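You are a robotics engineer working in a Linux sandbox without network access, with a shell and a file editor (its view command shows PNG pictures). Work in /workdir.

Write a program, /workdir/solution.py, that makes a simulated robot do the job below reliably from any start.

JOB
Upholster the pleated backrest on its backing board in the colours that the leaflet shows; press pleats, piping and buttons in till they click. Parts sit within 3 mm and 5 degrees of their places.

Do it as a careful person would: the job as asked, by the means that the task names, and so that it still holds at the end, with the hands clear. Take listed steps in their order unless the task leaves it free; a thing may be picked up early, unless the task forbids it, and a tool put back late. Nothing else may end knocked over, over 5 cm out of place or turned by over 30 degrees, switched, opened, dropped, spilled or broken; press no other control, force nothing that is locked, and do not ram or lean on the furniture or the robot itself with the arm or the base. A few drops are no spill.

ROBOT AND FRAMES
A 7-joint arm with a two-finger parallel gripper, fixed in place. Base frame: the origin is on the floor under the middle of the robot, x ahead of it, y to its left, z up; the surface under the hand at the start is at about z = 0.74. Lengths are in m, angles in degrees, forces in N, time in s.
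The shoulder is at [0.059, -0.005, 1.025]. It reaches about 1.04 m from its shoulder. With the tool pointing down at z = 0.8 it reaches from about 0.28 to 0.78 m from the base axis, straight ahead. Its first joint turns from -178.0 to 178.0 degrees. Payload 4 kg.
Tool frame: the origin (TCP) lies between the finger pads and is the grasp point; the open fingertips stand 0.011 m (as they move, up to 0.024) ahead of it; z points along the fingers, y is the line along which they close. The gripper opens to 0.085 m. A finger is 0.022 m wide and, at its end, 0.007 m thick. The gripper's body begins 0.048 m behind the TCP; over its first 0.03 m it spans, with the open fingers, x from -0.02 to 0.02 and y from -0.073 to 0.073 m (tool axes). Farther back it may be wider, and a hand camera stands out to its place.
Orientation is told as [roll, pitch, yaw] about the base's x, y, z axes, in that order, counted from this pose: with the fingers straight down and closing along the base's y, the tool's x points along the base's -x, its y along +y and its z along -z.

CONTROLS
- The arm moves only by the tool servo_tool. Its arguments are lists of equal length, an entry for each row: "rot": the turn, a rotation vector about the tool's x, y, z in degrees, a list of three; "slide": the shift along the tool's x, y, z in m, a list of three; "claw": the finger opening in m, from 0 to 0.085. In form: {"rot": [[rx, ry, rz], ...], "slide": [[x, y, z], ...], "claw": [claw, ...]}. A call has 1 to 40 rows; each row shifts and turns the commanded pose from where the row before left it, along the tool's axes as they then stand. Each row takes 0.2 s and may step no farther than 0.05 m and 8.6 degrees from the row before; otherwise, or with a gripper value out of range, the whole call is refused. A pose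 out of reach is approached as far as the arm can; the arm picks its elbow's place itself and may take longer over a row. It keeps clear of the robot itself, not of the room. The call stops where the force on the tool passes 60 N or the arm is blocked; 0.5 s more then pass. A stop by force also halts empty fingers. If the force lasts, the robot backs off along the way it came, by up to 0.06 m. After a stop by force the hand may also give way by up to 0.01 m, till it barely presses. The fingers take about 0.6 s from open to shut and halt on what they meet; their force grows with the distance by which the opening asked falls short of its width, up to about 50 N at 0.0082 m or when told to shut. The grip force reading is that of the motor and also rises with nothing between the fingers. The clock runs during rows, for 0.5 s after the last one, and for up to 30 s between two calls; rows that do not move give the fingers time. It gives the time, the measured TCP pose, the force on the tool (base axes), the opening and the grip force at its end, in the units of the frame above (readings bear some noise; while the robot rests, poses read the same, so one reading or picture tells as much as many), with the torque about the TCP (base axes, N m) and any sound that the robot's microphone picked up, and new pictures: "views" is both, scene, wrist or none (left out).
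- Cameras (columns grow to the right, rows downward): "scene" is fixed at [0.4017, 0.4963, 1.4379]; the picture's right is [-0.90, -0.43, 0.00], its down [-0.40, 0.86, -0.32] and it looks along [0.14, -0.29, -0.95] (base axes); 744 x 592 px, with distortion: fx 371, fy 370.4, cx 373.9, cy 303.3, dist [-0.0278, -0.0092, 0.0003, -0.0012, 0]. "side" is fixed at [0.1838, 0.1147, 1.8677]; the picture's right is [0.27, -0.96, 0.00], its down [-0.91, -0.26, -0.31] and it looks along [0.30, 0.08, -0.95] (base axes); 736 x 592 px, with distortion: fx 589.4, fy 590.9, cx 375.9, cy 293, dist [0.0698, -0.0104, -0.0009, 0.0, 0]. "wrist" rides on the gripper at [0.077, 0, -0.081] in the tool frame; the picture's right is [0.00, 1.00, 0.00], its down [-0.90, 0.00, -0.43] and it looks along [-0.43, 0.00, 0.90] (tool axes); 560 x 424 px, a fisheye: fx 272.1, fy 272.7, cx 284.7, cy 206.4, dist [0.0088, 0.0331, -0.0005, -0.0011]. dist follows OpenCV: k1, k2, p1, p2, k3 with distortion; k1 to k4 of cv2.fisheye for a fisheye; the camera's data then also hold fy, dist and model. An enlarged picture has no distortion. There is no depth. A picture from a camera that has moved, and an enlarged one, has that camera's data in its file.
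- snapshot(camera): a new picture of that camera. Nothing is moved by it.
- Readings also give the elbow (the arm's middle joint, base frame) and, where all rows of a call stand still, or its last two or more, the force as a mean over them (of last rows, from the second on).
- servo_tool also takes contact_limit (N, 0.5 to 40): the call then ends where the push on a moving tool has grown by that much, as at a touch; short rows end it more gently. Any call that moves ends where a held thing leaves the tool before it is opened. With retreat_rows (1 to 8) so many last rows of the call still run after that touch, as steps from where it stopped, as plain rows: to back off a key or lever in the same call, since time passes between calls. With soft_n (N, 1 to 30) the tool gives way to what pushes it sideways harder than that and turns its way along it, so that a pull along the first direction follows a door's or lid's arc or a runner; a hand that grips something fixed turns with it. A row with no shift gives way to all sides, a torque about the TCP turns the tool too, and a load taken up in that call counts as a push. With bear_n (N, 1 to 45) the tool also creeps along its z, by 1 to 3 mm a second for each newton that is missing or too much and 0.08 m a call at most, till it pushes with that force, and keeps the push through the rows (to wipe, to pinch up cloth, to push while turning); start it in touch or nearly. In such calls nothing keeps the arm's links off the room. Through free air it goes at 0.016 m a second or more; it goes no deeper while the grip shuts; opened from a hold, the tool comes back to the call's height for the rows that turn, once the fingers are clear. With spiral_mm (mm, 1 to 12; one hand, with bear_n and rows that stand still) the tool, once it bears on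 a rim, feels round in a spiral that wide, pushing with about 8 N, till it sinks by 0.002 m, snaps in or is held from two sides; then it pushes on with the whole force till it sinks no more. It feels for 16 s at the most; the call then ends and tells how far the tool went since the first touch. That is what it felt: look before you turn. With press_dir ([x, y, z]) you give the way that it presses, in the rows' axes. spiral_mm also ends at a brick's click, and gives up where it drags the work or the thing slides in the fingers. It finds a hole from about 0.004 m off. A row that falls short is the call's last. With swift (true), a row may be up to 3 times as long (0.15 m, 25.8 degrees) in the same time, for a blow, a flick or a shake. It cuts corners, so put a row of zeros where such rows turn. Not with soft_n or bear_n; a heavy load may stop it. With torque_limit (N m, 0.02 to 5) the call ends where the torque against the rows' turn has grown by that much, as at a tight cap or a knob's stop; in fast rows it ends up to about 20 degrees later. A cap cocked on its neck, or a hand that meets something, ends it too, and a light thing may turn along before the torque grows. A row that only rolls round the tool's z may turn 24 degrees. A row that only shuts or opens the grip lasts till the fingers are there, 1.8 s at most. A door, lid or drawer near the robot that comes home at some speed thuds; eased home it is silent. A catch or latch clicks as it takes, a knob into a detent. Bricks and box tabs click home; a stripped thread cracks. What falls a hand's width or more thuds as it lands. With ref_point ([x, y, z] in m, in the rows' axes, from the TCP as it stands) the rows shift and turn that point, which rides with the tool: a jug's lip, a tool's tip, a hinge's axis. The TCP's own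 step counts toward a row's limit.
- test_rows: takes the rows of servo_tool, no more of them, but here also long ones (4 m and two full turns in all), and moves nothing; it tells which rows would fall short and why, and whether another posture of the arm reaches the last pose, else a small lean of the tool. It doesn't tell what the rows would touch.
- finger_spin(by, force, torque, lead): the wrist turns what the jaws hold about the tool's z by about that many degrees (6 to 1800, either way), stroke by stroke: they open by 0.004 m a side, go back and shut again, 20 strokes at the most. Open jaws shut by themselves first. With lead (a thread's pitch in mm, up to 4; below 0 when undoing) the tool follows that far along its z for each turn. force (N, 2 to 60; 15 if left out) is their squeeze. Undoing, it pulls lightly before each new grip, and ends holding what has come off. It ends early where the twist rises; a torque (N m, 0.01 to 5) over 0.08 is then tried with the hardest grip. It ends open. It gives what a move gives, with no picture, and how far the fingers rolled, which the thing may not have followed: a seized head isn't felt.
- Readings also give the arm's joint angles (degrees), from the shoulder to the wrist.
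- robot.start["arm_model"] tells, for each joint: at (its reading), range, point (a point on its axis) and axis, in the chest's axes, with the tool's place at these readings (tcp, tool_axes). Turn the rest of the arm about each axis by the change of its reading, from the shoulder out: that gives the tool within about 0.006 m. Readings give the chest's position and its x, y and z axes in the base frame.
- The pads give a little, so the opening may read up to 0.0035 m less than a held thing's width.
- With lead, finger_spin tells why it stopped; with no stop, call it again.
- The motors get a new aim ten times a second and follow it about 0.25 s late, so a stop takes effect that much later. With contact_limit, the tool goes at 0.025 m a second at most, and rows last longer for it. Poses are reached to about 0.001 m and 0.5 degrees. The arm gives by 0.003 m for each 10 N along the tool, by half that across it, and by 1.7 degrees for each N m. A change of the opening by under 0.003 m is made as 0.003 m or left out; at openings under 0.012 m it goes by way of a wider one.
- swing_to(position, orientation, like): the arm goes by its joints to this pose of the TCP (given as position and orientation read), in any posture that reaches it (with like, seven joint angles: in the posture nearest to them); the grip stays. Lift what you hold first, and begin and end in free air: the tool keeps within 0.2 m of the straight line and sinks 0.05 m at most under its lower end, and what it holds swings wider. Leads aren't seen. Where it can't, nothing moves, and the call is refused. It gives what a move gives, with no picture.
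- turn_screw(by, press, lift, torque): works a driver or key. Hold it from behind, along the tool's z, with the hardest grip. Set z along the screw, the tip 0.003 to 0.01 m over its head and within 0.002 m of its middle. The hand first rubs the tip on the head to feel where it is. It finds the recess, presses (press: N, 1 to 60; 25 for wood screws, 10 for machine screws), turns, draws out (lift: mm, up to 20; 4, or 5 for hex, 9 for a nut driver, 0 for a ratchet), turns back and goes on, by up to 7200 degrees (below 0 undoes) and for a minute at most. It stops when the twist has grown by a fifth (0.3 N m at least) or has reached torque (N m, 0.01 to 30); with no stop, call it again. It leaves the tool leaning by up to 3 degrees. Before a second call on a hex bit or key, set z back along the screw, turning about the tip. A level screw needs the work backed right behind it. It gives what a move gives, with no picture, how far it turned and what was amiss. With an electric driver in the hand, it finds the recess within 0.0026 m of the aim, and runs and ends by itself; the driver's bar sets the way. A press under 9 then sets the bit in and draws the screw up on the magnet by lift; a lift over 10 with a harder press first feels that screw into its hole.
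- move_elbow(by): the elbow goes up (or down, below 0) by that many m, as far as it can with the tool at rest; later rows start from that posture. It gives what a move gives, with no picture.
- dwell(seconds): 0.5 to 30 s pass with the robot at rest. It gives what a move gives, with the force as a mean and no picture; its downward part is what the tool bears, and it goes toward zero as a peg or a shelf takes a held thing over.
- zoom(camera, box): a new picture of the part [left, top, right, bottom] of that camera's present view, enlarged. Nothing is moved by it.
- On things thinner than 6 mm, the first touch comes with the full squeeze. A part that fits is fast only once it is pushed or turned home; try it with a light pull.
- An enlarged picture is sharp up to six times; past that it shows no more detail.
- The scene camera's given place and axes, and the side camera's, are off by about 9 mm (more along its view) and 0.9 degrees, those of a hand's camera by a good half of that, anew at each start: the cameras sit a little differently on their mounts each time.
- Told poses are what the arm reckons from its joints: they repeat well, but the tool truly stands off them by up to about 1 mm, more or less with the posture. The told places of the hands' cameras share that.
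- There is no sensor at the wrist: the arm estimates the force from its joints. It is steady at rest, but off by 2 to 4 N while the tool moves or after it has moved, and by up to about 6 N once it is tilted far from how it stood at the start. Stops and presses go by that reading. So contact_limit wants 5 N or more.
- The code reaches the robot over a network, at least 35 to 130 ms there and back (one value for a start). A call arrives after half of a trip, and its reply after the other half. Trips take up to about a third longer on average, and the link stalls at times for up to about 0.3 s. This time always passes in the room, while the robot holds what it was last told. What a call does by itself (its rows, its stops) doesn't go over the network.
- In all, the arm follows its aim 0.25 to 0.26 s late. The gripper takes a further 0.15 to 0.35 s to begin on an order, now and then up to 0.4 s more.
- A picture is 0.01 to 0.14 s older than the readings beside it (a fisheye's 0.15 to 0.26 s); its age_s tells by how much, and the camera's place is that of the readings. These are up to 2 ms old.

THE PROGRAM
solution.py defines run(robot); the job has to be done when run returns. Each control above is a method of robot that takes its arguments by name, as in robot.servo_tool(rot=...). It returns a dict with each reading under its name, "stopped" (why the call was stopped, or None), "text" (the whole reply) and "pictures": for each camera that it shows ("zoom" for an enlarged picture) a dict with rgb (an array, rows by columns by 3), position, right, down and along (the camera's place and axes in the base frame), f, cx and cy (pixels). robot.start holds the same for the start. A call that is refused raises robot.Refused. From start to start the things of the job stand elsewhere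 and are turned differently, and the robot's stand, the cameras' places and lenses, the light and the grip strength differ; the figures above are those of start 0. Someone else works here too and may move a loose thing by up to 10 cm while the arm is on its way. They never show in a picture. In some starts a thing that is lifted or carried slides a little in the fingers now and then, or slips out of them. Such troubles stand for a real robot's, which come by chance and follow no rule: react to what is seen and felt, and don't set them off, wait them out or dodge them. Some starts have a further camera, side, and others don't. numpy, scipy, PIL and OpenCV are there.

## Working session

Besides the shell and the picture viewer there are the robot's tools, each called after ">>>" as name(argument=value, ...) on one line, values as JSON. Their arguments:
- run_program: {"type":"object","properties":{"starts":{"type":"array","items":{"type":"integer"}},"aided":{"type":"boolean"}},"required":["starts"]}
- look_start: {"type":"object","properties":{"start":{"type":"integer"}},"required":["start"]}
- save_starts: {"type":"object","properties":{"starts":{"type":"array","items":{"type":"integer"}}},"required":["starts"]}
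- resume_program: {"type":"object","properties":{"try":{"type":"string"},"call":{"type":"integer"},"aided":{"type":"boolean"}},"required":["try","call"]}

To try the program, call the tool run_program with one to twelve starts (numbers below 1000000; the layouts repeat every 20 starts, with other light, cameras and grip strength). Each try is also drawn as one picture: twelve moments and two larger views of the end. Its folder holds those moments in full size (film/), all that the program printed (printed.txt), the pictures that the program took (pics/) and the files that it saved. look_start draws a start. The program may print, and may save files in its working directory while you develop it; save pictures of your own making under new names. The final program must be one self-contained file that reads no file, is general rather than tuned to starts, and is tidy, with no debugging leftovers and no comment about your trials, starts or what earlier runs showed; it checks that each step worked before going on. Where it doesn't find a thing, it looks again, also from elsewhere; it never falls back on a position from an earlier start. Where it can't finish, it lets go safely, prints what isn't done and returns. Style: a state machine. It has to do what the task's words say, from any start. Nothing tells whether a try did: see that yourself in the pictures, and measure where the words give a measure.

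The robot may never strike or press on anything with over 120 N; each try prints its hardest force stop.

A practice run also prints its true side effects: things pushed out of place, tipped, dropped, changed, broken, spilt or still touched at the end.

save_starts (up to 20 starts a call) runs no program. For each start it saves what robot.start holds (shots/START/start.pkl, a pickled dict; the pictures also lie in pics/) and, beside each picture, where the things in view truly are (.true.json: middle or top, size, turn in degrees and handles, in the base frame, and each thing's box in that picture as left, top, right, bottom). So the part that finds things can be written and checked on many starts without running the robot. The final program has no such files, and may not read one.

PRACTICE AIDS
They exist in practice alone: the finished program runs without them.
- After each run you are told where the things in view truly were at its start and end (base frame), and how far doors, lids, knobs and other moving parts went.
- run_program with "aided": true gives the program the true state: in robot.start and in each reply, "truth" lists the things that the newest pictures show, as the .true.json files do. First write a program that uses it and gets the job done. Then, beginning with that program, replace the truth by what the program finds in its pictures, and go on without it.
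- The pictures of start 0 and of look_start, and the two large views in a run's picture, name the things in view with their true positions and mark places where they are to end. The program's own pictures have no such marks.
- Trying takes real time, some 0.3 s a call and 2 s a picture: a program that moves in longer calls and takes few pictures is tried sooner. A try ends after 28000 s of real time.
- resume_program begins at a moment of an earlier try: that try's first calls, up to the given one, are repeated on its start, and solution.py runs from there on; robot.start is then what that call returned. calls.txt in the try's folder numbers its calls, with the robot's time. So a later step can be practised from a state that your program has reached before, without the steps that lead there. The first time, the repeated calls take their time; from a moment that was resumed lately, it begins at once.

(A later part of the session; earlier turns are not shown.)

```bash
cd /workdir; ls; cat kin.py; cat lib2.py
```

```text
ba0.py
cstat.py
exp_button.py
kin.py
lib0.py
lib1.py
lib2.py
montage.py
pics
runs
shots
solution.py
start0
v
import numpy as np, pickle
from scipy.spatial.transform import Rotation as Rot
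R0=np.diag([-1.,1.,-1.])
def rpy2R(o): return Rot.from_euler('xyz',o,degrees=True).as_matrix()@R0
def R2rpy(R): return Rot.from_matrix(R@R0).as_euler('xyz',degrees=True)
def rod(a,t):
    K=np.array([[0,-a[2],a[1]],[a[2],0,-a[0]],[-a[1],a[0],0]]); return np.eye(3)+np.sin(t)*K+(1-np.cos(t))*K@K
class Kin:
    def __init__(s,start):
        m=start['arm_model']; s.at=np.radians(m['at']); s.lim=np.radians(m['range'])
        c=np.array(start['chest position']); s.pt=np.array(m['point'])+c
        s.ax=np.array(m['axis']); s.ax/=np.linalg.norm(s.ax,axis=1)[:,None]
        s.tcp=np.array(m['tcp'])+c; s.R=np.array(m['tool_axes']).T
    def fk(s,q):
        R=np.eye(3); t=np.zeros(3); P=[];A=[]
        for i in range(7):
            P.append(R@s.pt[i]+t); A.append(R@s.ax[i])
            Ri=rod(s.ax[i],q[i]-s.at[i]); t=t+R@(s.pt[i]-Ri@s.pt[i]); R=R@Ri
        return R@s.tcp+t,R@s.R,np.array(P),np.array(A)
    def ik(s,p,R,q0,pref=None,iters=80):
        q=np.array(q0,float); lo=s.lim[:,0]+0.05; hi=s.lim[:,1]-0.05
        for it in range(iters):
            t,Rc,P,A=s.fk(q)
            e=np.r_[p-t,0.3*Rot.from_matrix(R@Rc.T).as_rotvec()]
            J=np.vstack([np.cross(A,t-P).T,0.3*A.T])
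            Ji=J.T@np.linalg.inv(J@J.T+1e-4*np.eye(6))
            g=np.zeros(7); g[2]=-0.3*q[2]
            g+=-np.maximum(0,q-(hi-0.3))*2+np.maximum(0,(lo+0.3)-q)*2
            d=Ji@e+(np.eye(7)-Ji@J)@g*(0.5 if it<iters-15 else 0)
            d*=min(1,0.3/np.abs(d).max()) if np.abs(d).max()>0 else 1
            q=np.clip(q+d,lo,hi)
        return q,np.linalg.norm(e)
    def solve(s,p,R):
        az=np.arctan2(p[1],p[0]-0.06); best=None
        for q7 in (-2,0,2):
            q,e=s.ik(p,R,[az,0.7,0,1.4,0,1.0,q7])
            c=e*1000+abs(q[2])+0.3*abs(q[4])
            if best is None or c<best[0]: best=(c,q,e)
        return best[1],best[2]
import numpy as np, cv2, pickle
def tipz(g): return 0.0105+np.sqrt(.0575**2-(.037-(.0854-g)/2)**2)-.044
def brief(o):
    t=[l for l in o['text'].split('\n') if not l.startswith(('clock','position','orient','wrist_f','ft_t','finger_g','gripper_f','joint','elbow','chest'))]
    return f"{o['position']} {o['orientation']} F{o['wrist_force']} T{o['ft_torque']} gap {o['finger_gap']} {o['gripper_force']} t{o['clock']} {' | '.join(t)[:200]}"
class Arm:
    def __init__(s,robot):
        s.r=robot; s.k=Kin(robot.start); s.claw=0.085; s.upd(robot.start); s.quiet=True
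    def upd(s,o):
        s.last=o; s.p=np.array(o['position']); s.R=rpy2R(o['orientation']); s.q=np.radians(o['joint angles']); return o
    def go(s,p,R=None,claw=None,step=0.045,tag=None,n=1,**kw):
        R=s.R if R is None else R
        claw=s.claw if claw is None else claw; s.claw=claw
        p=np.array(p,float); rv=Rot.from_matrix(s.R.T@R).as_rotvec()
        n=int(max(n,np.ceil(np.linalg.norm(p-s.p)/step),np.ceil(np.degrees(np.linalg.norm(rv))/8.0)))
        rot=[];sl=[];Rc=s.R.copy()
        for i in range(n):
            sl.append((Rc.T@(p-s.p)/n).tolist()); rot.append(np.degrees(rv/n).tolist()); Rc=Rc@Rot.from_rotvec(rv/n).as_matrix()
        o=s.upd(s.r.servo_tool(rot=rot,slide=sl,claw=[claw]*n,**kw))
        if tag or o['stopped'] or 'sound' in o['text']: print(tag,brief(o))
        return o
    def still(s,claw=None,n=1,tag=None,**kw):
        claw=s.claw if claw is None else claw; s.claw=claw
        o=s.upd(s.r.servo_tool(rot=[[0,0,0]]*n,slide=[[0,0,0]]*n,claw=[claw]*n,**kw))
        if tag or o['stopped'] or 'sound' in o['text']: print(tag,brief(o))
        return o
    def swing(s,p,R,tag=None):
        q,e=s.k.solve(np.array(p,float),R)
        o=s.upd(s.r.swing_to(position=[float(x) for x in p],orientation=[float(x) for x in R2rpy(R)],like=np.degrees(q).tolist()))
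        if tag or o['stopped']: print(tag,brief(o),o['joint angles'])
        return o
    def zoom(s,half=150,c=(285,206)):
        return s.r.zoom(camera='wrist',box=[c[0]-half,c[1]-half,c[0]+half,c[1]+half])
    def ext(s,cam,P,half=40):
        c=s.r.start['pictures'].get(cam) or s.r.snapshot(camera=cam)['pictures'][cam]; d=np.array(P)-c['position']; x=d@c['right']/(d@c['along'])*c['f']+c['cx']; y=d@c['down']/(d@c['along'])*c['f']+c['cy']
        return s.r.zoom(camera=cam,box=[int(max(0,x-half)),int(max(0,y-half)),int(x+half),int(y+half)])
def cam_pose(target,dist,az,el):
    R=rpy2R([0,el-64.5,az]); along=R@np.array([-0.43,0,0.903]); c=np.array(target)-dist*along
    return c-R@np.array([0.077,0,-0.081]),R
```

```bash
cd /workdir; cat ba0.py; cat cstat.py; cat exp_button.py; ls runs shots/0 shots/0/pics; cat montage.py
```

```text
import json,glob,cv2,numpy as np
from scipy.optimize import least_squares
from scipy.spatial.transform import Rotation as Rot
np.set_printoptions(precision=4,suppress=True,linewidth=150)
fs=sorted(glob.glob('runs/005_start7/pics/*zoom.png'))[:6]
ws=sorted(glob.glob('runs/005_start7/pics/*wrist.json'))[1:7]
V=[]
for f,w in zip(fs,ws):
    c=json.load(open(f[:-3]+'json')); im=cv2.imread(f); wc=json.load(open(w))
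    c['R']=np.array([c['right'],c['down'],c['along']]).T; c['W']=np.array([wc['right'],wc['down'],wc['along']]).T; c['im']=im; V.append(c)
def cam(c,h):
    dR=c['W']@Rot.from_rotvec(h[3:6]).as_matrix()@c['W'].T
    return np.array(c['position'])+c['W']@h[:3],dR@c['R']
def proj(c,h,P):
    p,R=cam(c,h); d=(P-p)@R; return d[:,:2]/d[:,2:]*c['f']*(1+(h[6] if len(h)>6 else 0))+[c['cx'],c['cy']]
def back(c,h,uv,z):
    p,R=cam(c,h); d=np.c_[(uv-[c['cx'],c['cy']])/c['f'],np.ones(len(uv))]@R.T; return p+d*((z-p[2])/d[:,2:])
obs=[]
for k,c in enumerate(V):
    g=c['im'][:,:,2].astype(np.float32); bg=cv2.medianBlur(c['im'][:,:,2],31).astype(np.float32)
    m=((g<0.6*bg)).astype(np.uint8); n,l,st,ce=cv2.connectedComponentsWithStats(m)
    for i in range(1,n):
        if 15<st[i,4]<200:
            P=back(c,np.zeros(6),ce[i:i+1],0.752)[0]
            for j,(a,b) in enumerate([(a,b) for a in(-.1,.1) for b in(-.105,0,.105)]):
                if np.hypot(P[0]-0.5-a,P[1]+0.022-b)<0.016: obs.append((k,j,ce[i])); 
print(len(obs))
def res(x):
    h=x[:6]; H=np.c_[x[6:18].reshape(6,2),np.full(6,0.752)]
    return np.concatenate([proj(V[k],h,H[j:j+1])[0]-uv for k,j,uv in obs])
x0=np.r_[np.zeros(6),np.array([(0.5+a,b-0.02) for a in(-.1,.1) for b in(-.105,0,.105)]).ravel()]
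r=least_squares(res,x0,loss='soft_l1',x_scale=0.01); h=r.x[:6]; H=r.x[6:].reshape(6,2)
print(h[:3]*1000,np.degrees(h[3:]),np.sqrt(np.mean(r.fun**2))); print(H,H-H.mean(0))
for k in range(6): print(k,np.mean([r.fun[2*i:2*i+2] for i,o in enumerate(obs) if o[0]==k],0))
# orthophoto at 0.25 mm
c0=H.mean(0); xs=np.arange(-.19,.19,.00025); ys=np.arange(-.19,.19,.00025)
for k,z in [(1,0.757)]:
    X,Y=np.meshgrid(xs,ys); P=np.c_[c0[0]-Y.ravel(),c0[1]-X.ravel(),np.full(X.size,z)]
    uv=proj(V[k],h,P).reshape(*X.shape,2).astype(np.float32); o=cv2.remap(V[k]['im'],uv[...,0],uv[...,1],cv2.INTER_CUBIC)
    cv2.imwrite('v/o.png',o)
def tri(pts):
    A=np.zeros((3,3));b=np.zeros(3)
    for k,uv in pts:
        p,R=cam(V[k],h); d=R@np.r_[(np.array(uv)-[V[k]['cx'],V[k]['cy']])/V[k]['f'],1]; d/=np.linalg.norm(d); M=np.eye(3)-np.outer(d,d); A+=M;b+=M@p
    return np.linalg.solve(A,b)-np.r_[c0,0]
for k,uv in [(1,(37.5,125.5)),(1,(496,128.5)),(0,(81.5,50.5)),(0,(460,51))]: print('corner',back(V[k],h,np.array([uv],float),0.752)[0]-np.r_[c0,0])
print('stud',tri([(0,(208,202)),(1,(185,369.5)),(2,(343,397.5)),(3,(348,326)),(5,(196,208))]))
print('stud2',tri([(0,(126,97)),(1,(102,434)),(2,(405,477.5)),(5,(71,69))]))
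print('chan',tri([(0,(170,144.5)),(1,(137,401.5)),(2,(373,443)),(5,(141,138))]))
print('chan',tri([(0,(171,166)),(1,(154,401.5)),(2,(374,425.5)),(5,(145,163))]))
yaw=np.arctan2(-(H[2,0]+H[5,0]-H[0,0]-H[3,0]),(H[2,1]+H[5,1]-H[0,1]-H[3,1])); print('yaw',np.degrees(yaw))
Rz=Rot.from_euler('z',yaw).as_matrix()
def ortho(k,z,xs,ys):
    X,Y=np.meshgrid(xs,ys); P=np.c_[X.ravel(),Y.ravel(),np.full(X.size,z)]@Rz.T+np.r_[c0,0]
    uv=proj(V[k],h,P).reshape(*X.shape,2).astype(np.float32); return cv2.remap(V[k]['im'],uv[...,0],uv[...,1],cv2.INTER_CUBIC)
from scipy.signal import find_peaks
for z in (0.756,0.757,0.758):
  for k in (0,2,3,5):
    ys=np.arange(-.12,.12,.0001); o=ortho(k,z,np.arange(-.03,.03,.001),ys).astype(float).mean(1); s=o[:,0]/o[:,2]
    pk,_=find_peaks(s,prominence=0.12); print(z,k,np.round(ys[pk]*1000,1))
for k in (1,4):
    xs=np.arange(-.09,.09,.0001); o=ortho(k,0.757,xs,np.arange(.029,.034,.001)).astype(float).mean(0); s=o[:,0]/o[:,2]
    pk,_=find_peaks(s,prominence=0.12); print(k,np.round(xs[pk]*1000,1))
for z in (0.756,0.758,0.760):
  xs=np.arange(-.15,.15,.00025); ys=np.arange(-.18,.18,.00025)
  for k in (0,2):
    o=ortho(k,z,xs,ys).astype(float); m=(o[...,0]/(o[...,2]+1)>0.9).astype(np.uint8); n,l,st,ce=cv2.connectedComponentsWithStats(m)
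    print(z,k,[(round(ce[i,0]/4-150,1),round(ce[i,1]/4-180,1)) for i in range(1,n) if 150<st[i,4]<1200 and st[i,2]<45 and st[i,3]<45 and abs(ce[i,0]/4-150)<120 and abs(ce[i,1]/4-180)<150])
import pickle,json,numpy as np,cv2
np.set_printoptions(precision=2,suppress=True,linewidth=170)
def proj(c,P):
    R=np.array([c['right'],c['down'],c['along']]).T; d=(np.atleast_2d(P)-c['position'])@R
    if c.get('model')=='fisheye':
        r=np.hypot(d[:,0],d[:,1])+1e-9; t=np.arctan2(r,d[:,2]); k=c['dist']; td=t*(1+k[0]*t**2+k[1]*t**4+k[2]*t**6+k[3]*t**8); x=d[:,0]/r*td; y=d[:,1]/r*td
    else:
        x=d[:,0]/d[:,2]; y=d[:,1]/d[:,2]; k=c['dist']; r2=x*x+y*y; s=1+k[0]*r2+k[1]*r2*r2; x,y=x*s,y*s
    return np.c_[x*c['f']+c['cx'],y*c['fy']+c['cy']]
for i in range(20):
  s=pickle.load(open(f'shots/{i}/start.pkl','rb'))
  for cam in ['wrist']+(['scene'] if i%3==0 else []):
    c=s['pictures'][cam]; im=c['rgb'].astype(float); T=json.load(open(f'shots/{i}/pics/000_{cam}.true.json'))['things']
    L=np.log(im+4); a=L[...,0]-L[...,1]; b=L[...,2]-L[...,1]
    g=(a<-0.12)&(a>-0.6)&(b<0.1)&(b>-0.4)&(b-a>0.02)&(im[...,1]>50); m=np.median(im[g],0); out=f'{i} {cam} green {m} {np.median(a[g]):.2f} {np.median(b[g]):.2f} |'
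    for t in T:
        if 'pleat' in t['name']:
            uv=proj(c,np.array(t['centre'])+[0,0,0.018])[0].round().astype(int)
            if 0<=uv[0]<im.shape[1] and 0<=uv[1]<im.shape[0]:
                p=np.log(im[uv[1],uv[0]]+4)-np.log(m+4); out+=f' ({p[0]-p[1]:.2f},{p[2]-p[1]:.2f},{p[1]:.1f})'
    print(out)
import numpy as np, pickle
from scipy.spatial.transform import Rotation as Rot
R0=np.diag([-1.,1.,-1.])
def rpy2R(o): return Rot.from_euler('xyz',o,degrees=True).as_matrix()@R0
def R2rpy(R): return Rot.from_matrix(R@R0).as_euler('xyz',degrees=True)
def rod(a,t):
    K=np.array([[0,-a[2],a[1]],[a[2],0,-a[0]],[-a[1],a[0],0]]); return np.eye(3)+np.sin(t)*K+(1-np.cos(t))*K@K
class Kin:
    def __init__(s,start):
        m=start['arm_model']; s.at=np.radians(m['at']); s.lim=np.radians(m['range'])
        c=np.array(start['chest position']); s.pt=np.array(m['point'])+c
        s.ax=np.array(m['axis']); s.ax/=np.linalg.norm(s.ax,axis=1)[:,None]
        s.tcp=np.array(m['tcp'])+c; s.R=np.array(m['tool_axes']).T
    def fk(s,q):
        R=np.eye(3); t=np.zeros(3); P=[];A=[]
        for i in range(7):
            P.append(R@s.pt[i]+t); A.append(R@s.ax[i])
            Ri=rod(s.ax[i],q[i]-s.at[i]); t=t+R@(s.pt[i]-Ri@s.pt[i]); R=R@Ri
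        return R@s.tcp+t,R@s.R,np.array(P),np.array(A)
    def ik(s,p,R,q0,pref=None,iters=80):
        q=np.array(q0,float); lo=s.lim[:,0]+0.05; hi=s.lim[:,1]-0.05
        for it in range(iters):
            t,Rc,P,A=s.fk(q)
            e=np.r_[p-t,0.3*Rot.from_matrix(R@Rc.T).as_rotvec()]
            J=np.vstack([np.cross(A,t-P).T,0.3*A.T])
            Ji=J.T@np.linalg.inv(J@J.T+1e-4*np.eye(6))
            g=np.zeros(7); g[2]=-0.3*q[2]
            g+=-np.maximum(0,q-(hi-0.3))*2+np.maximum(0,(lo+0.3)-q)*2
            d=Ji@e+(np.eye(7)-Ji@J)@g*(0.5 if it<iters-15 else 0)
            d*=min(1,0.3/np.abs(d).max()) if np.abs(d).max()>0 else 1
            q=np.clip(q+d,lo,hi)
        return q,np.linalg.norm(e)
    def solve(s,p,R):
        az=np.arctan2(p[1],p[0]-0.06); best=None
        for q7 in (-2,0,2):
            q,e=s.ik(p,R,[az,0.7,0,1.4,0,1.0,q7])
            c=e*1000+abs(q[2])+0.3*abs(q[4])
            if best is None or c<best[0]: best=(c,q,e)
        return best[1],best[2]
import numpy as np, cv2, pickle
def tipz(g): return 0.0105+np.sqrt(.0575**2-(.037-(.0854-g)/2)**2)-.044
def brief(o):
    t=[l for l in o['text'].split('\n') if not l.startswith(('clock','position','orient','wrist_f','ft_t','finger_g','gripper_f','joint','elbow','chest'))]
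    return f"{o['position']} {o['orientation']} F{o['wrist_force']} T{o['ft_torque']} gap {o['finger_gap']} {o['gripper_force']} t{o['clock']} {' | '.join(t)[:200]}"
class Arm:
    def __init__(s,robot):
        s.r=robot; s.k=Kin(robot.start); s.claw=0.085; s.upd(robot.start); s.quiet=True
    def upd(s,o):
        s.last=o; s.p=np.array(o['position']); s.R=rpy2R(o['orientation']); s.q=np.radians(o['joint angles']); return o
    def go(s,p,R=None,claw=None,step=0.045,tag=None,n=1,**kw):
        R=s.R if R is None else R
        claw=s.claw if claw is None else claw; s.claw=claw
        p=np.array(p,float); rv=Rot.from_matrix(s.R.T@R).as_rotvec()
        n=int(max(n,np.ceil(np.linalg.norm(p-s.p)/step),np.ceil(np.degrees(np.linalg.norm(rv))/8.0)))
        rot=[];sl=[];Rc=s.R.copy()
        for i in range(n):
            sl.append((Rc.T@(p-s.p)/n).tolist()); rot.append(np.degrees(rv/n).tolist()); Rc=Rc@Rot.from_rotvec(rv/n).as_matrix()
        o=s.upd(s.r.servo_tool(rot=rot,slide=sl,claw=[claw]*n,**kw))
        if tag or o['stopped'] or 'sound' in o['text']: print(tag,brief(o))
        return o
    def still(s,claw=None,n=1,tag=None,**kw):
        claw=s.claw if claw is None else claw; s.claw=claw
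        o=s.upd(s.r.servo_tool(rot=[[0,0,0]]*n,slide=[[0,0,0]]*n,claw=[claw]*n,**kw))
        if tag or o['stopped'] or 'sound' in o['text']: print(tag,brief(o))
        return o
    def swing(s,p,R,tag=None):
        q,e=s.k.solve(np.array(p,float),R)
        o=s.upd(s.r.swing_to(position=[float(x) for x in p],orientation=[float(x) for x in R2rpy(R)],like=np.degrees(q).tolist()))
        if tag or o['stopped']: print(tag,brief(o),o['joint angles'])
        return o
    def zoom(s,half=150,c=(285,206)):
        return s.r.zoom(camera='wrist',box=[c[0]-half,c[1]-half,c[0]+half,c[1]+half])
    def ext(s,cam,P,half=40):
        c=s.r.start['pictures'].get(cam) or s.r.snapshot(camera=cam)['pictures'][cam]; d=np.array(P)-c['position']; x=d@c['right']/(d@c['along'])*c['f']+c['cx']; y=d@c['down']/(d@c['along'])*c['f']+c['cy']
        return s.r.zoom(camera=cam,box=[int(max(0,x-half)),int(max(0,y-half)),int(x+half),int(y+half)])
def cam_pose(target,dist,az,el):
    R=rpy2R([0,el-64.5,az]); along=R@np.array([-0.43,0,0.903]); c=np.array(target)-dist*along
    return c-R@np.array([0.077,0,-0.081]),R
def run(robot):
    robot.start.setdefault('arm_model',{'at': [-0.14, 26.79, 34.92, 75.47, -15.09, 82.34, -145.8], 'range': [[-175.0, 175.0], [-126.0, 126.0], [-175.0, 175.0], [2.0, 145.0], [-175.0, 175.0], [-117.0, 117.0], [-175.0, 175.0]], 'point': [[0.06, 0.0, -0.1284], [0.06, -0.0054, 0.0], [0.1548, -0.012, 0.1878], [0.2529, -0.007, 0.374], [0.4271, -0.1177, 0.3444], [0.5141, -0.1764, 0.3302], [0.5141, -0.1762, 0.1628]], 'axis': [[0.0, 0.0, 1.0], [0.0024, 1.0, 0.0], [-0.4507, 0.0011, -0.8927], [0.513, 0.8187, -0.258], [-0.8202, 0.5561, 0.1338], [0.5612, 0.8277, 0.0], [0.0005, -0.0003, 1.0]], 'slides': [False, False, False, False, False, False, False], 'tcp': [0.5141, -0.1762, 0.0207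], 'tool_axes': [[-1.0, -0.0011, 0.0005], [-0.0011, 1.0, 0.0003], [-0.0005, 0.0003, -1.0]]}); robot.start.setdefault('pictures',{}); a=Arm(robot); a.claw=0.054
    B=np.array([0.495,-0.0195]); v=-0.0945
    a.claw=0.04
    H=np.array([0.3838,0.2289,0.751]); ah=np.array([-0.9006,-0.4346,0]); up=np.array([0,0,1.]); ax=ah*np.cos(np.radians(9))-up*np.sin(np.radians(9))
    t=np.radians(40); z=ah*np.sin(t)-up*np.cos(t); x=ah*np.cos(t)+up*np.sin(t); R=np.array([x,np.cross(z,x),z]).T
    g=np.array([-0.004,0,0.016]); p=H-R@g
    a.swing(p+[0,0,0.1],R,tag='over'); a.go(p-0.03*z,R,claw=0.036); a.zoom(90,(285,240)); a.go(p,R,contact_limit=6,n=3); a.still(0.0,tag='grip'); a.go(p+[0,0,0.12],R,tag='up'); a.zoom(90,(285,240))
    at=R.T@ax; tip=g+0.055*at; be=np.arctan2(at[0],at[2]); print(np.degrees(be))
    d=np.array([0,1.,0]); z=d*np.sin(be)-up*np.cos(be); x=-d*np.cos(be)-up*np.sin(be); R=np.array([x,np.cross(z,x),z]).T
    hole=np.array([0.3955,-0.0197,0.792]); p=hole-R@tip
    a.swing(p+[0,0,0.05],R,tag='over'); a.go(p+[0,0,0.006],R); a.zoom(90,(285,240)); a.ext('scene',hole+[0,0,0.03],35)
    a.go(p-[0,0,0.03],R,contact_limit=6,n=8,tag='in'); a.zoom(90,(285,240)); a.still(0.036); a.go(a.p-0.04*z,R); a.zoom(90,(285,240))
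    R=rpy2R([0,0,90]); a.swing(hole+[0,0,0.09],R); a.still(0.0); a.go(hole+[0,0,0.02],R,contact_limit=6,n=8,tag='touch'); a.still(n=5,bear_n=40,tag='press'); a.go(hole+[0,0,0.08],R,claw=0.04); a.zoom(120)
runs:
002_start0
003_start7
004_start7
005_start7
006_start7
007_start7
008_start7
009_start7
010_start7
011_start7
012_start7

shots/0:
pics
start.pkl

shots/0/pics:
000_scene.json
000_scene.png
000_scene.true.json
000_side.json
000_side.png
000_side.true.json
000_wrist.json
000_wrist.png
000_wrist.true.json
import sys, cv2, numpy as np
def montage(files, cols, out, scale=1.0):
    ims=[cv2.imread(f) if isinstance(f,str) else f for f in files]
    ims=[cv2.resize(i,None,fx=scale,fy=scale,interpolation=cv2.INTER_AREA if scale<1 else cv2.INTER_CUBIC) for i in ims]
    h=max(i.shape[0] for i in ims); w=max(i.shape[1] for i in ims)
    rows=(len(ims)+cols-1)//cols
    M=np.zeros((rows*h,cols*w,3),np.uint8)
    for k,i in enumerate(ims):
        r,c=divmod(k,cols); M[r*h:r*h+i.shape[0],c*w:c*w+i.shape[1]]=i
    cv2.imwrite(out,M)
if __name__=='__main__':
    montage(sys.argv[4:],int(sys.argv[2]),sys.argv[1],float(sys.argv[3]))
```

View /workdir/start0/pics/000_side.png

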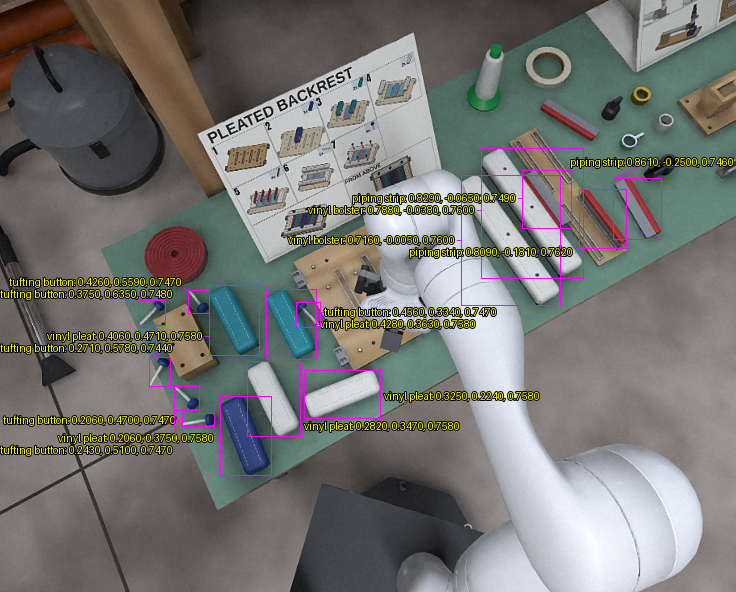

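```bash
cd /workdir; python3 - <<'E'
import json
T=json.load(open('shots/0/pics/000_side.true.json'))
print(T.keys())
for t in T['things']: print(t)
E
sed -n '/^def run/,$p' runs/010_start7/solution.py | cut -c1-330; sed -n '/^def run/,$p' runs/011_start7/solution.py | tail -n +3| cut -c1-330
```

```text
dict_keys(['time_s', 'things'])
{'name': 'vinyl bolster', 'centre': [0.716, -0.005, 0.76], 'size': [0.05, 0.3, 0.04], 'yaw': -44.0, 'tilt': 0, 'foot_top_z': [0.74, 0.78], 'box': [461, 175, 560, 305]}
{'name': 'vinyl bolster', 'centre': [0.788, -0.038, 0.76], 'size': [0.05, 0.3, 0.04], 'yaw': -45.0, 'tilt': 0, 'foot_top_z': [0.74, 0.78], 'box': [481, 148, 583, 278]}
{'name': 'vinyl pleat', 'centre': [0.325, 0.224, 0.758], 'size': [0.046, 0.14, 0.036], 'yaw': -143.0, 'tilt': 0, 'foot_top_z': [0.74, 0.776], 'box': [304, 370, 380, 418]}
{'name': 'vinyl pleat', 'centre': [0.406, 0.471, 0.758], 'size': [0.046, 0.14, 0.036], 'yaw': -45.0, 'tilt': 0, 'foot_top_z': [0.74, 0.776], 'box': [209, 285, 259, 355]}
{'name': 'vinyl pleat', 'centre': [0.206, 0.375, 0.758], 'size': [0.046, 0.14, 0.036], 'yaw': -49.0, 'tilt': 0, 'foot_top_z': [0.74, 0.776], 'box': [220, 396, 271, 475]}
{'name': 'vinyl pleat', 'centre': [0.428, 0.363, 0.758], 'size': [0.046, 0.14, 0.036], 'yaw': -46.0, 'tilt': 0, 'foot_top_z': [0.74, 0.776], 'box': [266, 289, 316, 359]}
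{'name': 'vinyl pleat', 'centre': [0.282, 0.347, 0.758], 'size': [0.046, 0.14, 0.036], 'yaw': -45.0, 'tilt': 0, 'foot_top_z': [0.74, 0.776], 'box': [247, 361, 300, 436]}
{'name': 'tufting button', 'centre': [0.456, 0.334, 0.747], 'size': [0.022, 0.022, 0.06], 'yaw': 148.0, 'tilt': 81, 'foot_top_z': [0.73, 0.765], 'box': [296, 302, 320, 327]}
{'name': 'tufting button', 'centre': [0.206, 0.47, 0.747], 'size': [0.022, 0.022, 0.06], 'yaw': 173.0, 'tilt': 81, 'foot_top_z': [0.729, 0.766], 'box': [182, 413, 214, 426]}
{'name': 'tufting button', 'centre': [0.271, 0.578, 0.744], 'size': [0.022, 0.022, 0.06], 'yaw': -156.0, 'tilt': 72, 'foot_top_z': [0.722, 0.766], 'box': [149, 357, 170, 386]}
{'name': 'tufting button', 'centre': [0.243, 0.51, 0.747], 'size': [0.022, 0.022, 0.06], 'yaw': 124.0, 'tilt': 81, 'foot_top_z': [0.729, 0.766], 'box': [174, 386, 199, 410]}
{'name': 'tufting button', 'centre': [0.375, 0.635, 0.748], 'size': [0.022, 0.022, 0.06], 'yaw': 152.0, 'tilt': 80, 'foot_top_z': [0.732, 0.764], 'box': [139, 300, 165, 325]}
{'name': 'tufting button', 'centre': [0.426, 0.559, 0.747], 'size': [0.022, 0.022, 0.06], 'yaw': -24.0, 'tilt': 81, 'foot_top_z': [0.727, 0.768], 'box': [188, 290, 209, 313]}
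{'name': 'piping strip', 'centre': [0.861, -0.25, 0.746], 'size': [0.013, 0.134, 0.033], 'yaw': 127.0, 'tilt': 82, 'foot_top_z': [0.737, 0.755], 'box': [613, 178, 661, 239]}
{'name': 'piping strip', 'centre': [0.829, -0.065, 0.749], 'size': [0.013, 0.134, 0.033], 'yaw': 135.0, 'tilt': 98, 'foot_top_z': [0.74, 0.757], 'box': [522, 170, 571, 228]}
{'name': 'piping strip', 'centre': [0.809, -0.181, 0.762], 'size': [0.013, 0.134, 0.033], 'yaw': -45.0, 'tilt': 0, 'foot_top_z': [0.746, 0.779], 'box': [579, 189, 626, 248]}
def run(robot):
    robot.start.setdefault('arm_model',{'at': [-0.14, 26.79, 34.92, 75.47, -15.09, 82.34, -145.8], 'range': [[-175.0, 175.0], [-126.0, 126.0], [-175.0, 175.0], [2.0, 145.0], [-175.0, 175.0], [-117.0, 117.0], [-175.0, 175.0]], 'point': [[0.06, 0.0, -0.1284], [0.06, -0.0054, 0.0], [0.1548, -0.012, 0.1878], [0.2529, -0.007, 0.374],
    B=np.array([0.495,-0.0195]); v=-0.0945
    c=np.array([0.346,-0.535,0.746]); w=np.array([0.438,0.899,0]); e=np.array([0.899,-0.438,0]); n=np.array([0,0,1.])
    R=np.array([-e,w,-n]).T
    p=c-0.064*e; p[2]=0.741+tipz(0.033)
    a.swing([p[0],p[1],0.86],R); a.go(p+[0,0,0.02],R,claw=0.05); a.go(p,R,contact_limit=6); a.still(0.0,tag='grip'); a.go([p[0],p[1],0.88],R,tag='up'); a.zoom(100,(285,300))
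    ph=np.radians(33); e=np.array([1.,0,0]); w=np.array([0,np.sin(ph),np.cos(ph)]); n=np.cross(e,w); R=np.array([-e,w,-n]).T
    fb=np.array([B[0]-0.067-0.027,B[1]+v+0.003,0.774])+0.004*n
    p=fb+0.0165*w+0.0173*n+0.003*e
    a.swing([p[0],p[1],0.9],rpy2R([0,0,0+180]) if 0 else R,tag='over'); a.go(p+0.03*w,R,tag='above'); a.go(p,R,contact_limit=6,n=3,tag='in'); a.ext('scene',p+[0.03,0,0],45); a.zoom(150,(285,260))
    a.go(p+0.004*w,R,claw=0.045,tag='open'); a.go(a.p-0.022*e,R,contact_limit=8,tag='out'); a.ext('scene',p+[0.03,0,0],45);a.zoom(150,(285,260))
    a.go(a.p+[0,0,0.08],R)
    R=rpy2R([0,0,180]); a.swing([B[0]-0.06,B[1]+v,0.87],R); a.zoom(150)
    t=np.array([B[0]-0.067-0.027+0.011,B[1]+v,0.778+tipz(0.013)])
    a.go(t+[0,0,0.03],R,claw=0.055); a.go(t,R,contact_limit=6); a.still(0.0,tag='grip'); a.zoom(150)
    B=np.array([0.495,-0.0195]); v=-0.0945
    R=rpy2R([0,0,180]); y=B[1]+v
    a.still(0.025); a.go(a.p+[-0.032,0,0],R); a.still(0.0)
    a.go([B[0]-0.067-0.011,y,0.781+0.0238],R,contact_limit=8,tag='push'); a.go(a.p+[-0.003,0,0.03],R); a.go([B[0],y,0.84],R); a.zoom(150)
    a.go([B[0],y,0.80],R,contact_limit=5,n=10,tag='touch'); a.still(n=5,bear_n=40,tag='press'); a.go([B[0],y,0.87],R,claw=0.07)
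    R=rpy2R([0,0,182]); z=0.780-0.014+tipz(0.05)
    a.swing([0.468,-0.253,0.87],R); a.zoom(170); a.go([0.468,-0.253,z],R); a.still(0.0,tag='grip'); a.go([0.468,-0.253,0.87],R,tag='up'); a.zoom(190)
    R=rpy2R([0,0,90]); t=B+[-0.1,0]
    a.swing([*t,0.87],R); a.go([*t,z+0.03],R); a.zoom(190); a.go([*t,z+0.008],R,contact_limit=6,n=5,tag='touch'); a.still(0.054,tag='open'); a.go([*t,0.85],R); a.still(0.0)
    t2=t+[0,0.05]; a.go([*t2,0.83],R); a.go([*t2,0.80],R,contact_limit=6,n=5,tag='touch'); a.still(n=5,bear_n=30,tag='press'); a.go([*t2,0.87],R,claw=0.04); a.zoom(190)
```

```bash
cd /workdir; python3 montage.py v/w.png 5 0.5 $(for i in $(seq 0 19); do echo shots/$i/pics/000_wrist.png; done); python3 - <<'E'
import pickle,numpy as np
for i in range(20):
    s=pickle.load(open(f'shots/{i}/start.pkl','rb')); print(i,s['position'],s['orientation'],s['joint angles'],s['chest position'],list(s['pictures']))
print(s['pictures']['wrist'].keys()); print(s.keys())
E
```

```text
0 [0.4441, 0.1454, 1.0245] [0.0, 0.0, 0.0] [-14.6, 22.4, -50.1, 91.3, 17.7, 74.6, 142.0] [0.0002, 0.0001, 1.0248] ['scene', 'wrist', 'side']
1 [0.441, 0.1308, 1.0273] [0.0, 0.0, 0.0] [-23.1, 25.0, -61.3, 92.2, 22.4, 76.3, 138.6] [0.0001, 0.0001, 1.0249] ['scene', 'wrist', 'side']
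2 [0.1149, 0.4655, 1.0231] [0.0, 0.0, 0.0] [81.8, 23.1, -2.0, 81.6, 0.8, 75.3, 96.2] [0.0001, 0.0, 1.0247] ['scene', 'wrist', 'side']
3 [0.2861, 0.3599, 1.0637] [0.0, 0.0, 0.0] [56.9, 16.0, -1.0, 84.3, 0.3, 79.7, 122.1] [-0.0001, -0.0, 1.0249] ['scene', 'wrist', 'side']
4 [0.4579, 0.0449, 1.0833] [0.0, -0.1, -0.1] [-42.3, 38.3, -91.4, 84.2, 38.5, 95.4, 134.7] [-0.0001, -0.0, 1.0247] ['scene', 'wrist', 'side']
5 [0.3468, 0.348, 1.0303] [0.1, 0.0, 0.1] [50.5, 20.4, 0.2, 84.3, -0.1, 75.3, 129.9] [-0.0, 0.0001, 1.0249] ['scene', 'wrist', 'side']
6 [0.4107, 0.2066, 1.0867] [0.0, 0.0, 0.0] [5.9, 15.9, -33.1, 83.1, 8.7, 83.6, 141.0] [0.0001, -0.0, 1.0248] ['scene', 'wrist', 'side']
7 [0.5141, -0.1761, 1.0455] [0.0, 0.0, 0.1] [-0.1, 26.8, 34.9, 75.5, -15.1, 82.3, -145.8] [0.0, 0.0, 1.0247] ['scene', 'wrist', 'side']
8 [0.3613, -0.284, 1.0072] [0.0, 0.0, 0.0] [-40.7, 16.5, 3.7, 94.2, -1.1, 69.3, -135.4] [0.0, 0.0, 1.0248] ['scene', 'wrist', 'side']
9 [0.4848, 0.0783, 1.0297] [0.0, 0.0, -0.2] [-29.6, 31.2, -65.1, 86.5, 28.4, 80.6, 142.8] [0.0001, 0.0001, 1.0247] ['scene', 'wrist', 'side']
10 [0.3313, -0.2678, 0.9919] [-0.1, 0.0, 0.0] [-43.2, 13.1, 2.0, 101.9, -0.5, 64.9, -134.6] [-0.0001, 0.0001, 1.0249] ['scene', 'wrist', 'side']
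11 [0.1878, 0.4197, 1.0718] [0.0, 0.0, 0.0] [73.6, 17.6, 1.0, 80.6, -0.3, 81.8, 107.4] [0.0001, -0.0, 1.0247] ['scene', 'wrist', 'side']
12 [0.3911, -0.2902, 1.0693] [0.0, 0.0, 0.0] [-34.8, 17.8, 9.4, 80.9, -2.9, 81.6, -135.9] [-0.0, -0.0, 1.0249] ['scene', 'wrist', 'side']
13 [0.2572, -0.3812, 1.0267] [0.0, 0.0, -0.1] [-61.8, 17.6, 1.4, 88.9, -0.4, 73.4, -116.8] [-0.0002, 0.0002, 1.0246] ['scene', 'wrist', 'side']
14 [0.1038, 0.4476, 1.0695] [0.0, -0.1, 0.1] [89.0, 19.1, 6.9, 78.9, -2.2, 82.1, 97.9] [0.0, 0.0001, 1.0247] ['scene', 'wrist', 'side']
15 [0.4763, -0.2638, 1.0065] [-0.2, -0.2, 0.1] [-14.4, 28.0, 29.3, 79.8, -13.7, 75.5, -135.7] [0.0001, -0.0, 1.0249] ['scene', 'wrist', 'side']
16 [0.5453, -0.0309, 1.0065] [0.0, 0.0, 0.1] [20.9, 28.9, 40.1, 81.3, -18.7, 76.6, -159.9] [-0.0002, -0.0, 1.0248] ['scene', 'wrist', 'side']
17 [0.4431, 0.122, 1.0325] [0.0, 0.0, 0.0] [-24.9, 24.9, -62.2, 91.6, 22.5, 77.3, 139.9] [-0.0, -0.0, 1.025] ['scene', 'wrist', 'side']
18 [0.3214, 0.3289, 1.0568] [0.0, 0.0, 0.0] [49.7, 15.6, -2.2, 86.2, 0.6, 78.2, 128.1] [0.0, 0.0, 1.0249] ['scene', 'wrist', 'side']
19 [0.5287, -0.1257, 0.9962] [0.0, 0.0, 0.0] [11.3, 29.9, 43.1, 82.8, -20.6, 75.3, -146.8] [-0.0001, -0.0001, 1.0248] ['scene', 'wrist', 'side']
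dict_keys(['position', 'right', 'down', 'along', 'f', 'cx', 'cy', 'fy', 'dist', 'model', 'age_s', 'rgb'])
dict_keys(['stopped', 'text', 'clock', 'position', 'orientation', 'wrist_force', 'ft_torque', 'finger_gap', 'gripper_force', 'joint angles', 'elbow', 'chest position', 'chest axes', 'pictures', 'arm_model'])
```

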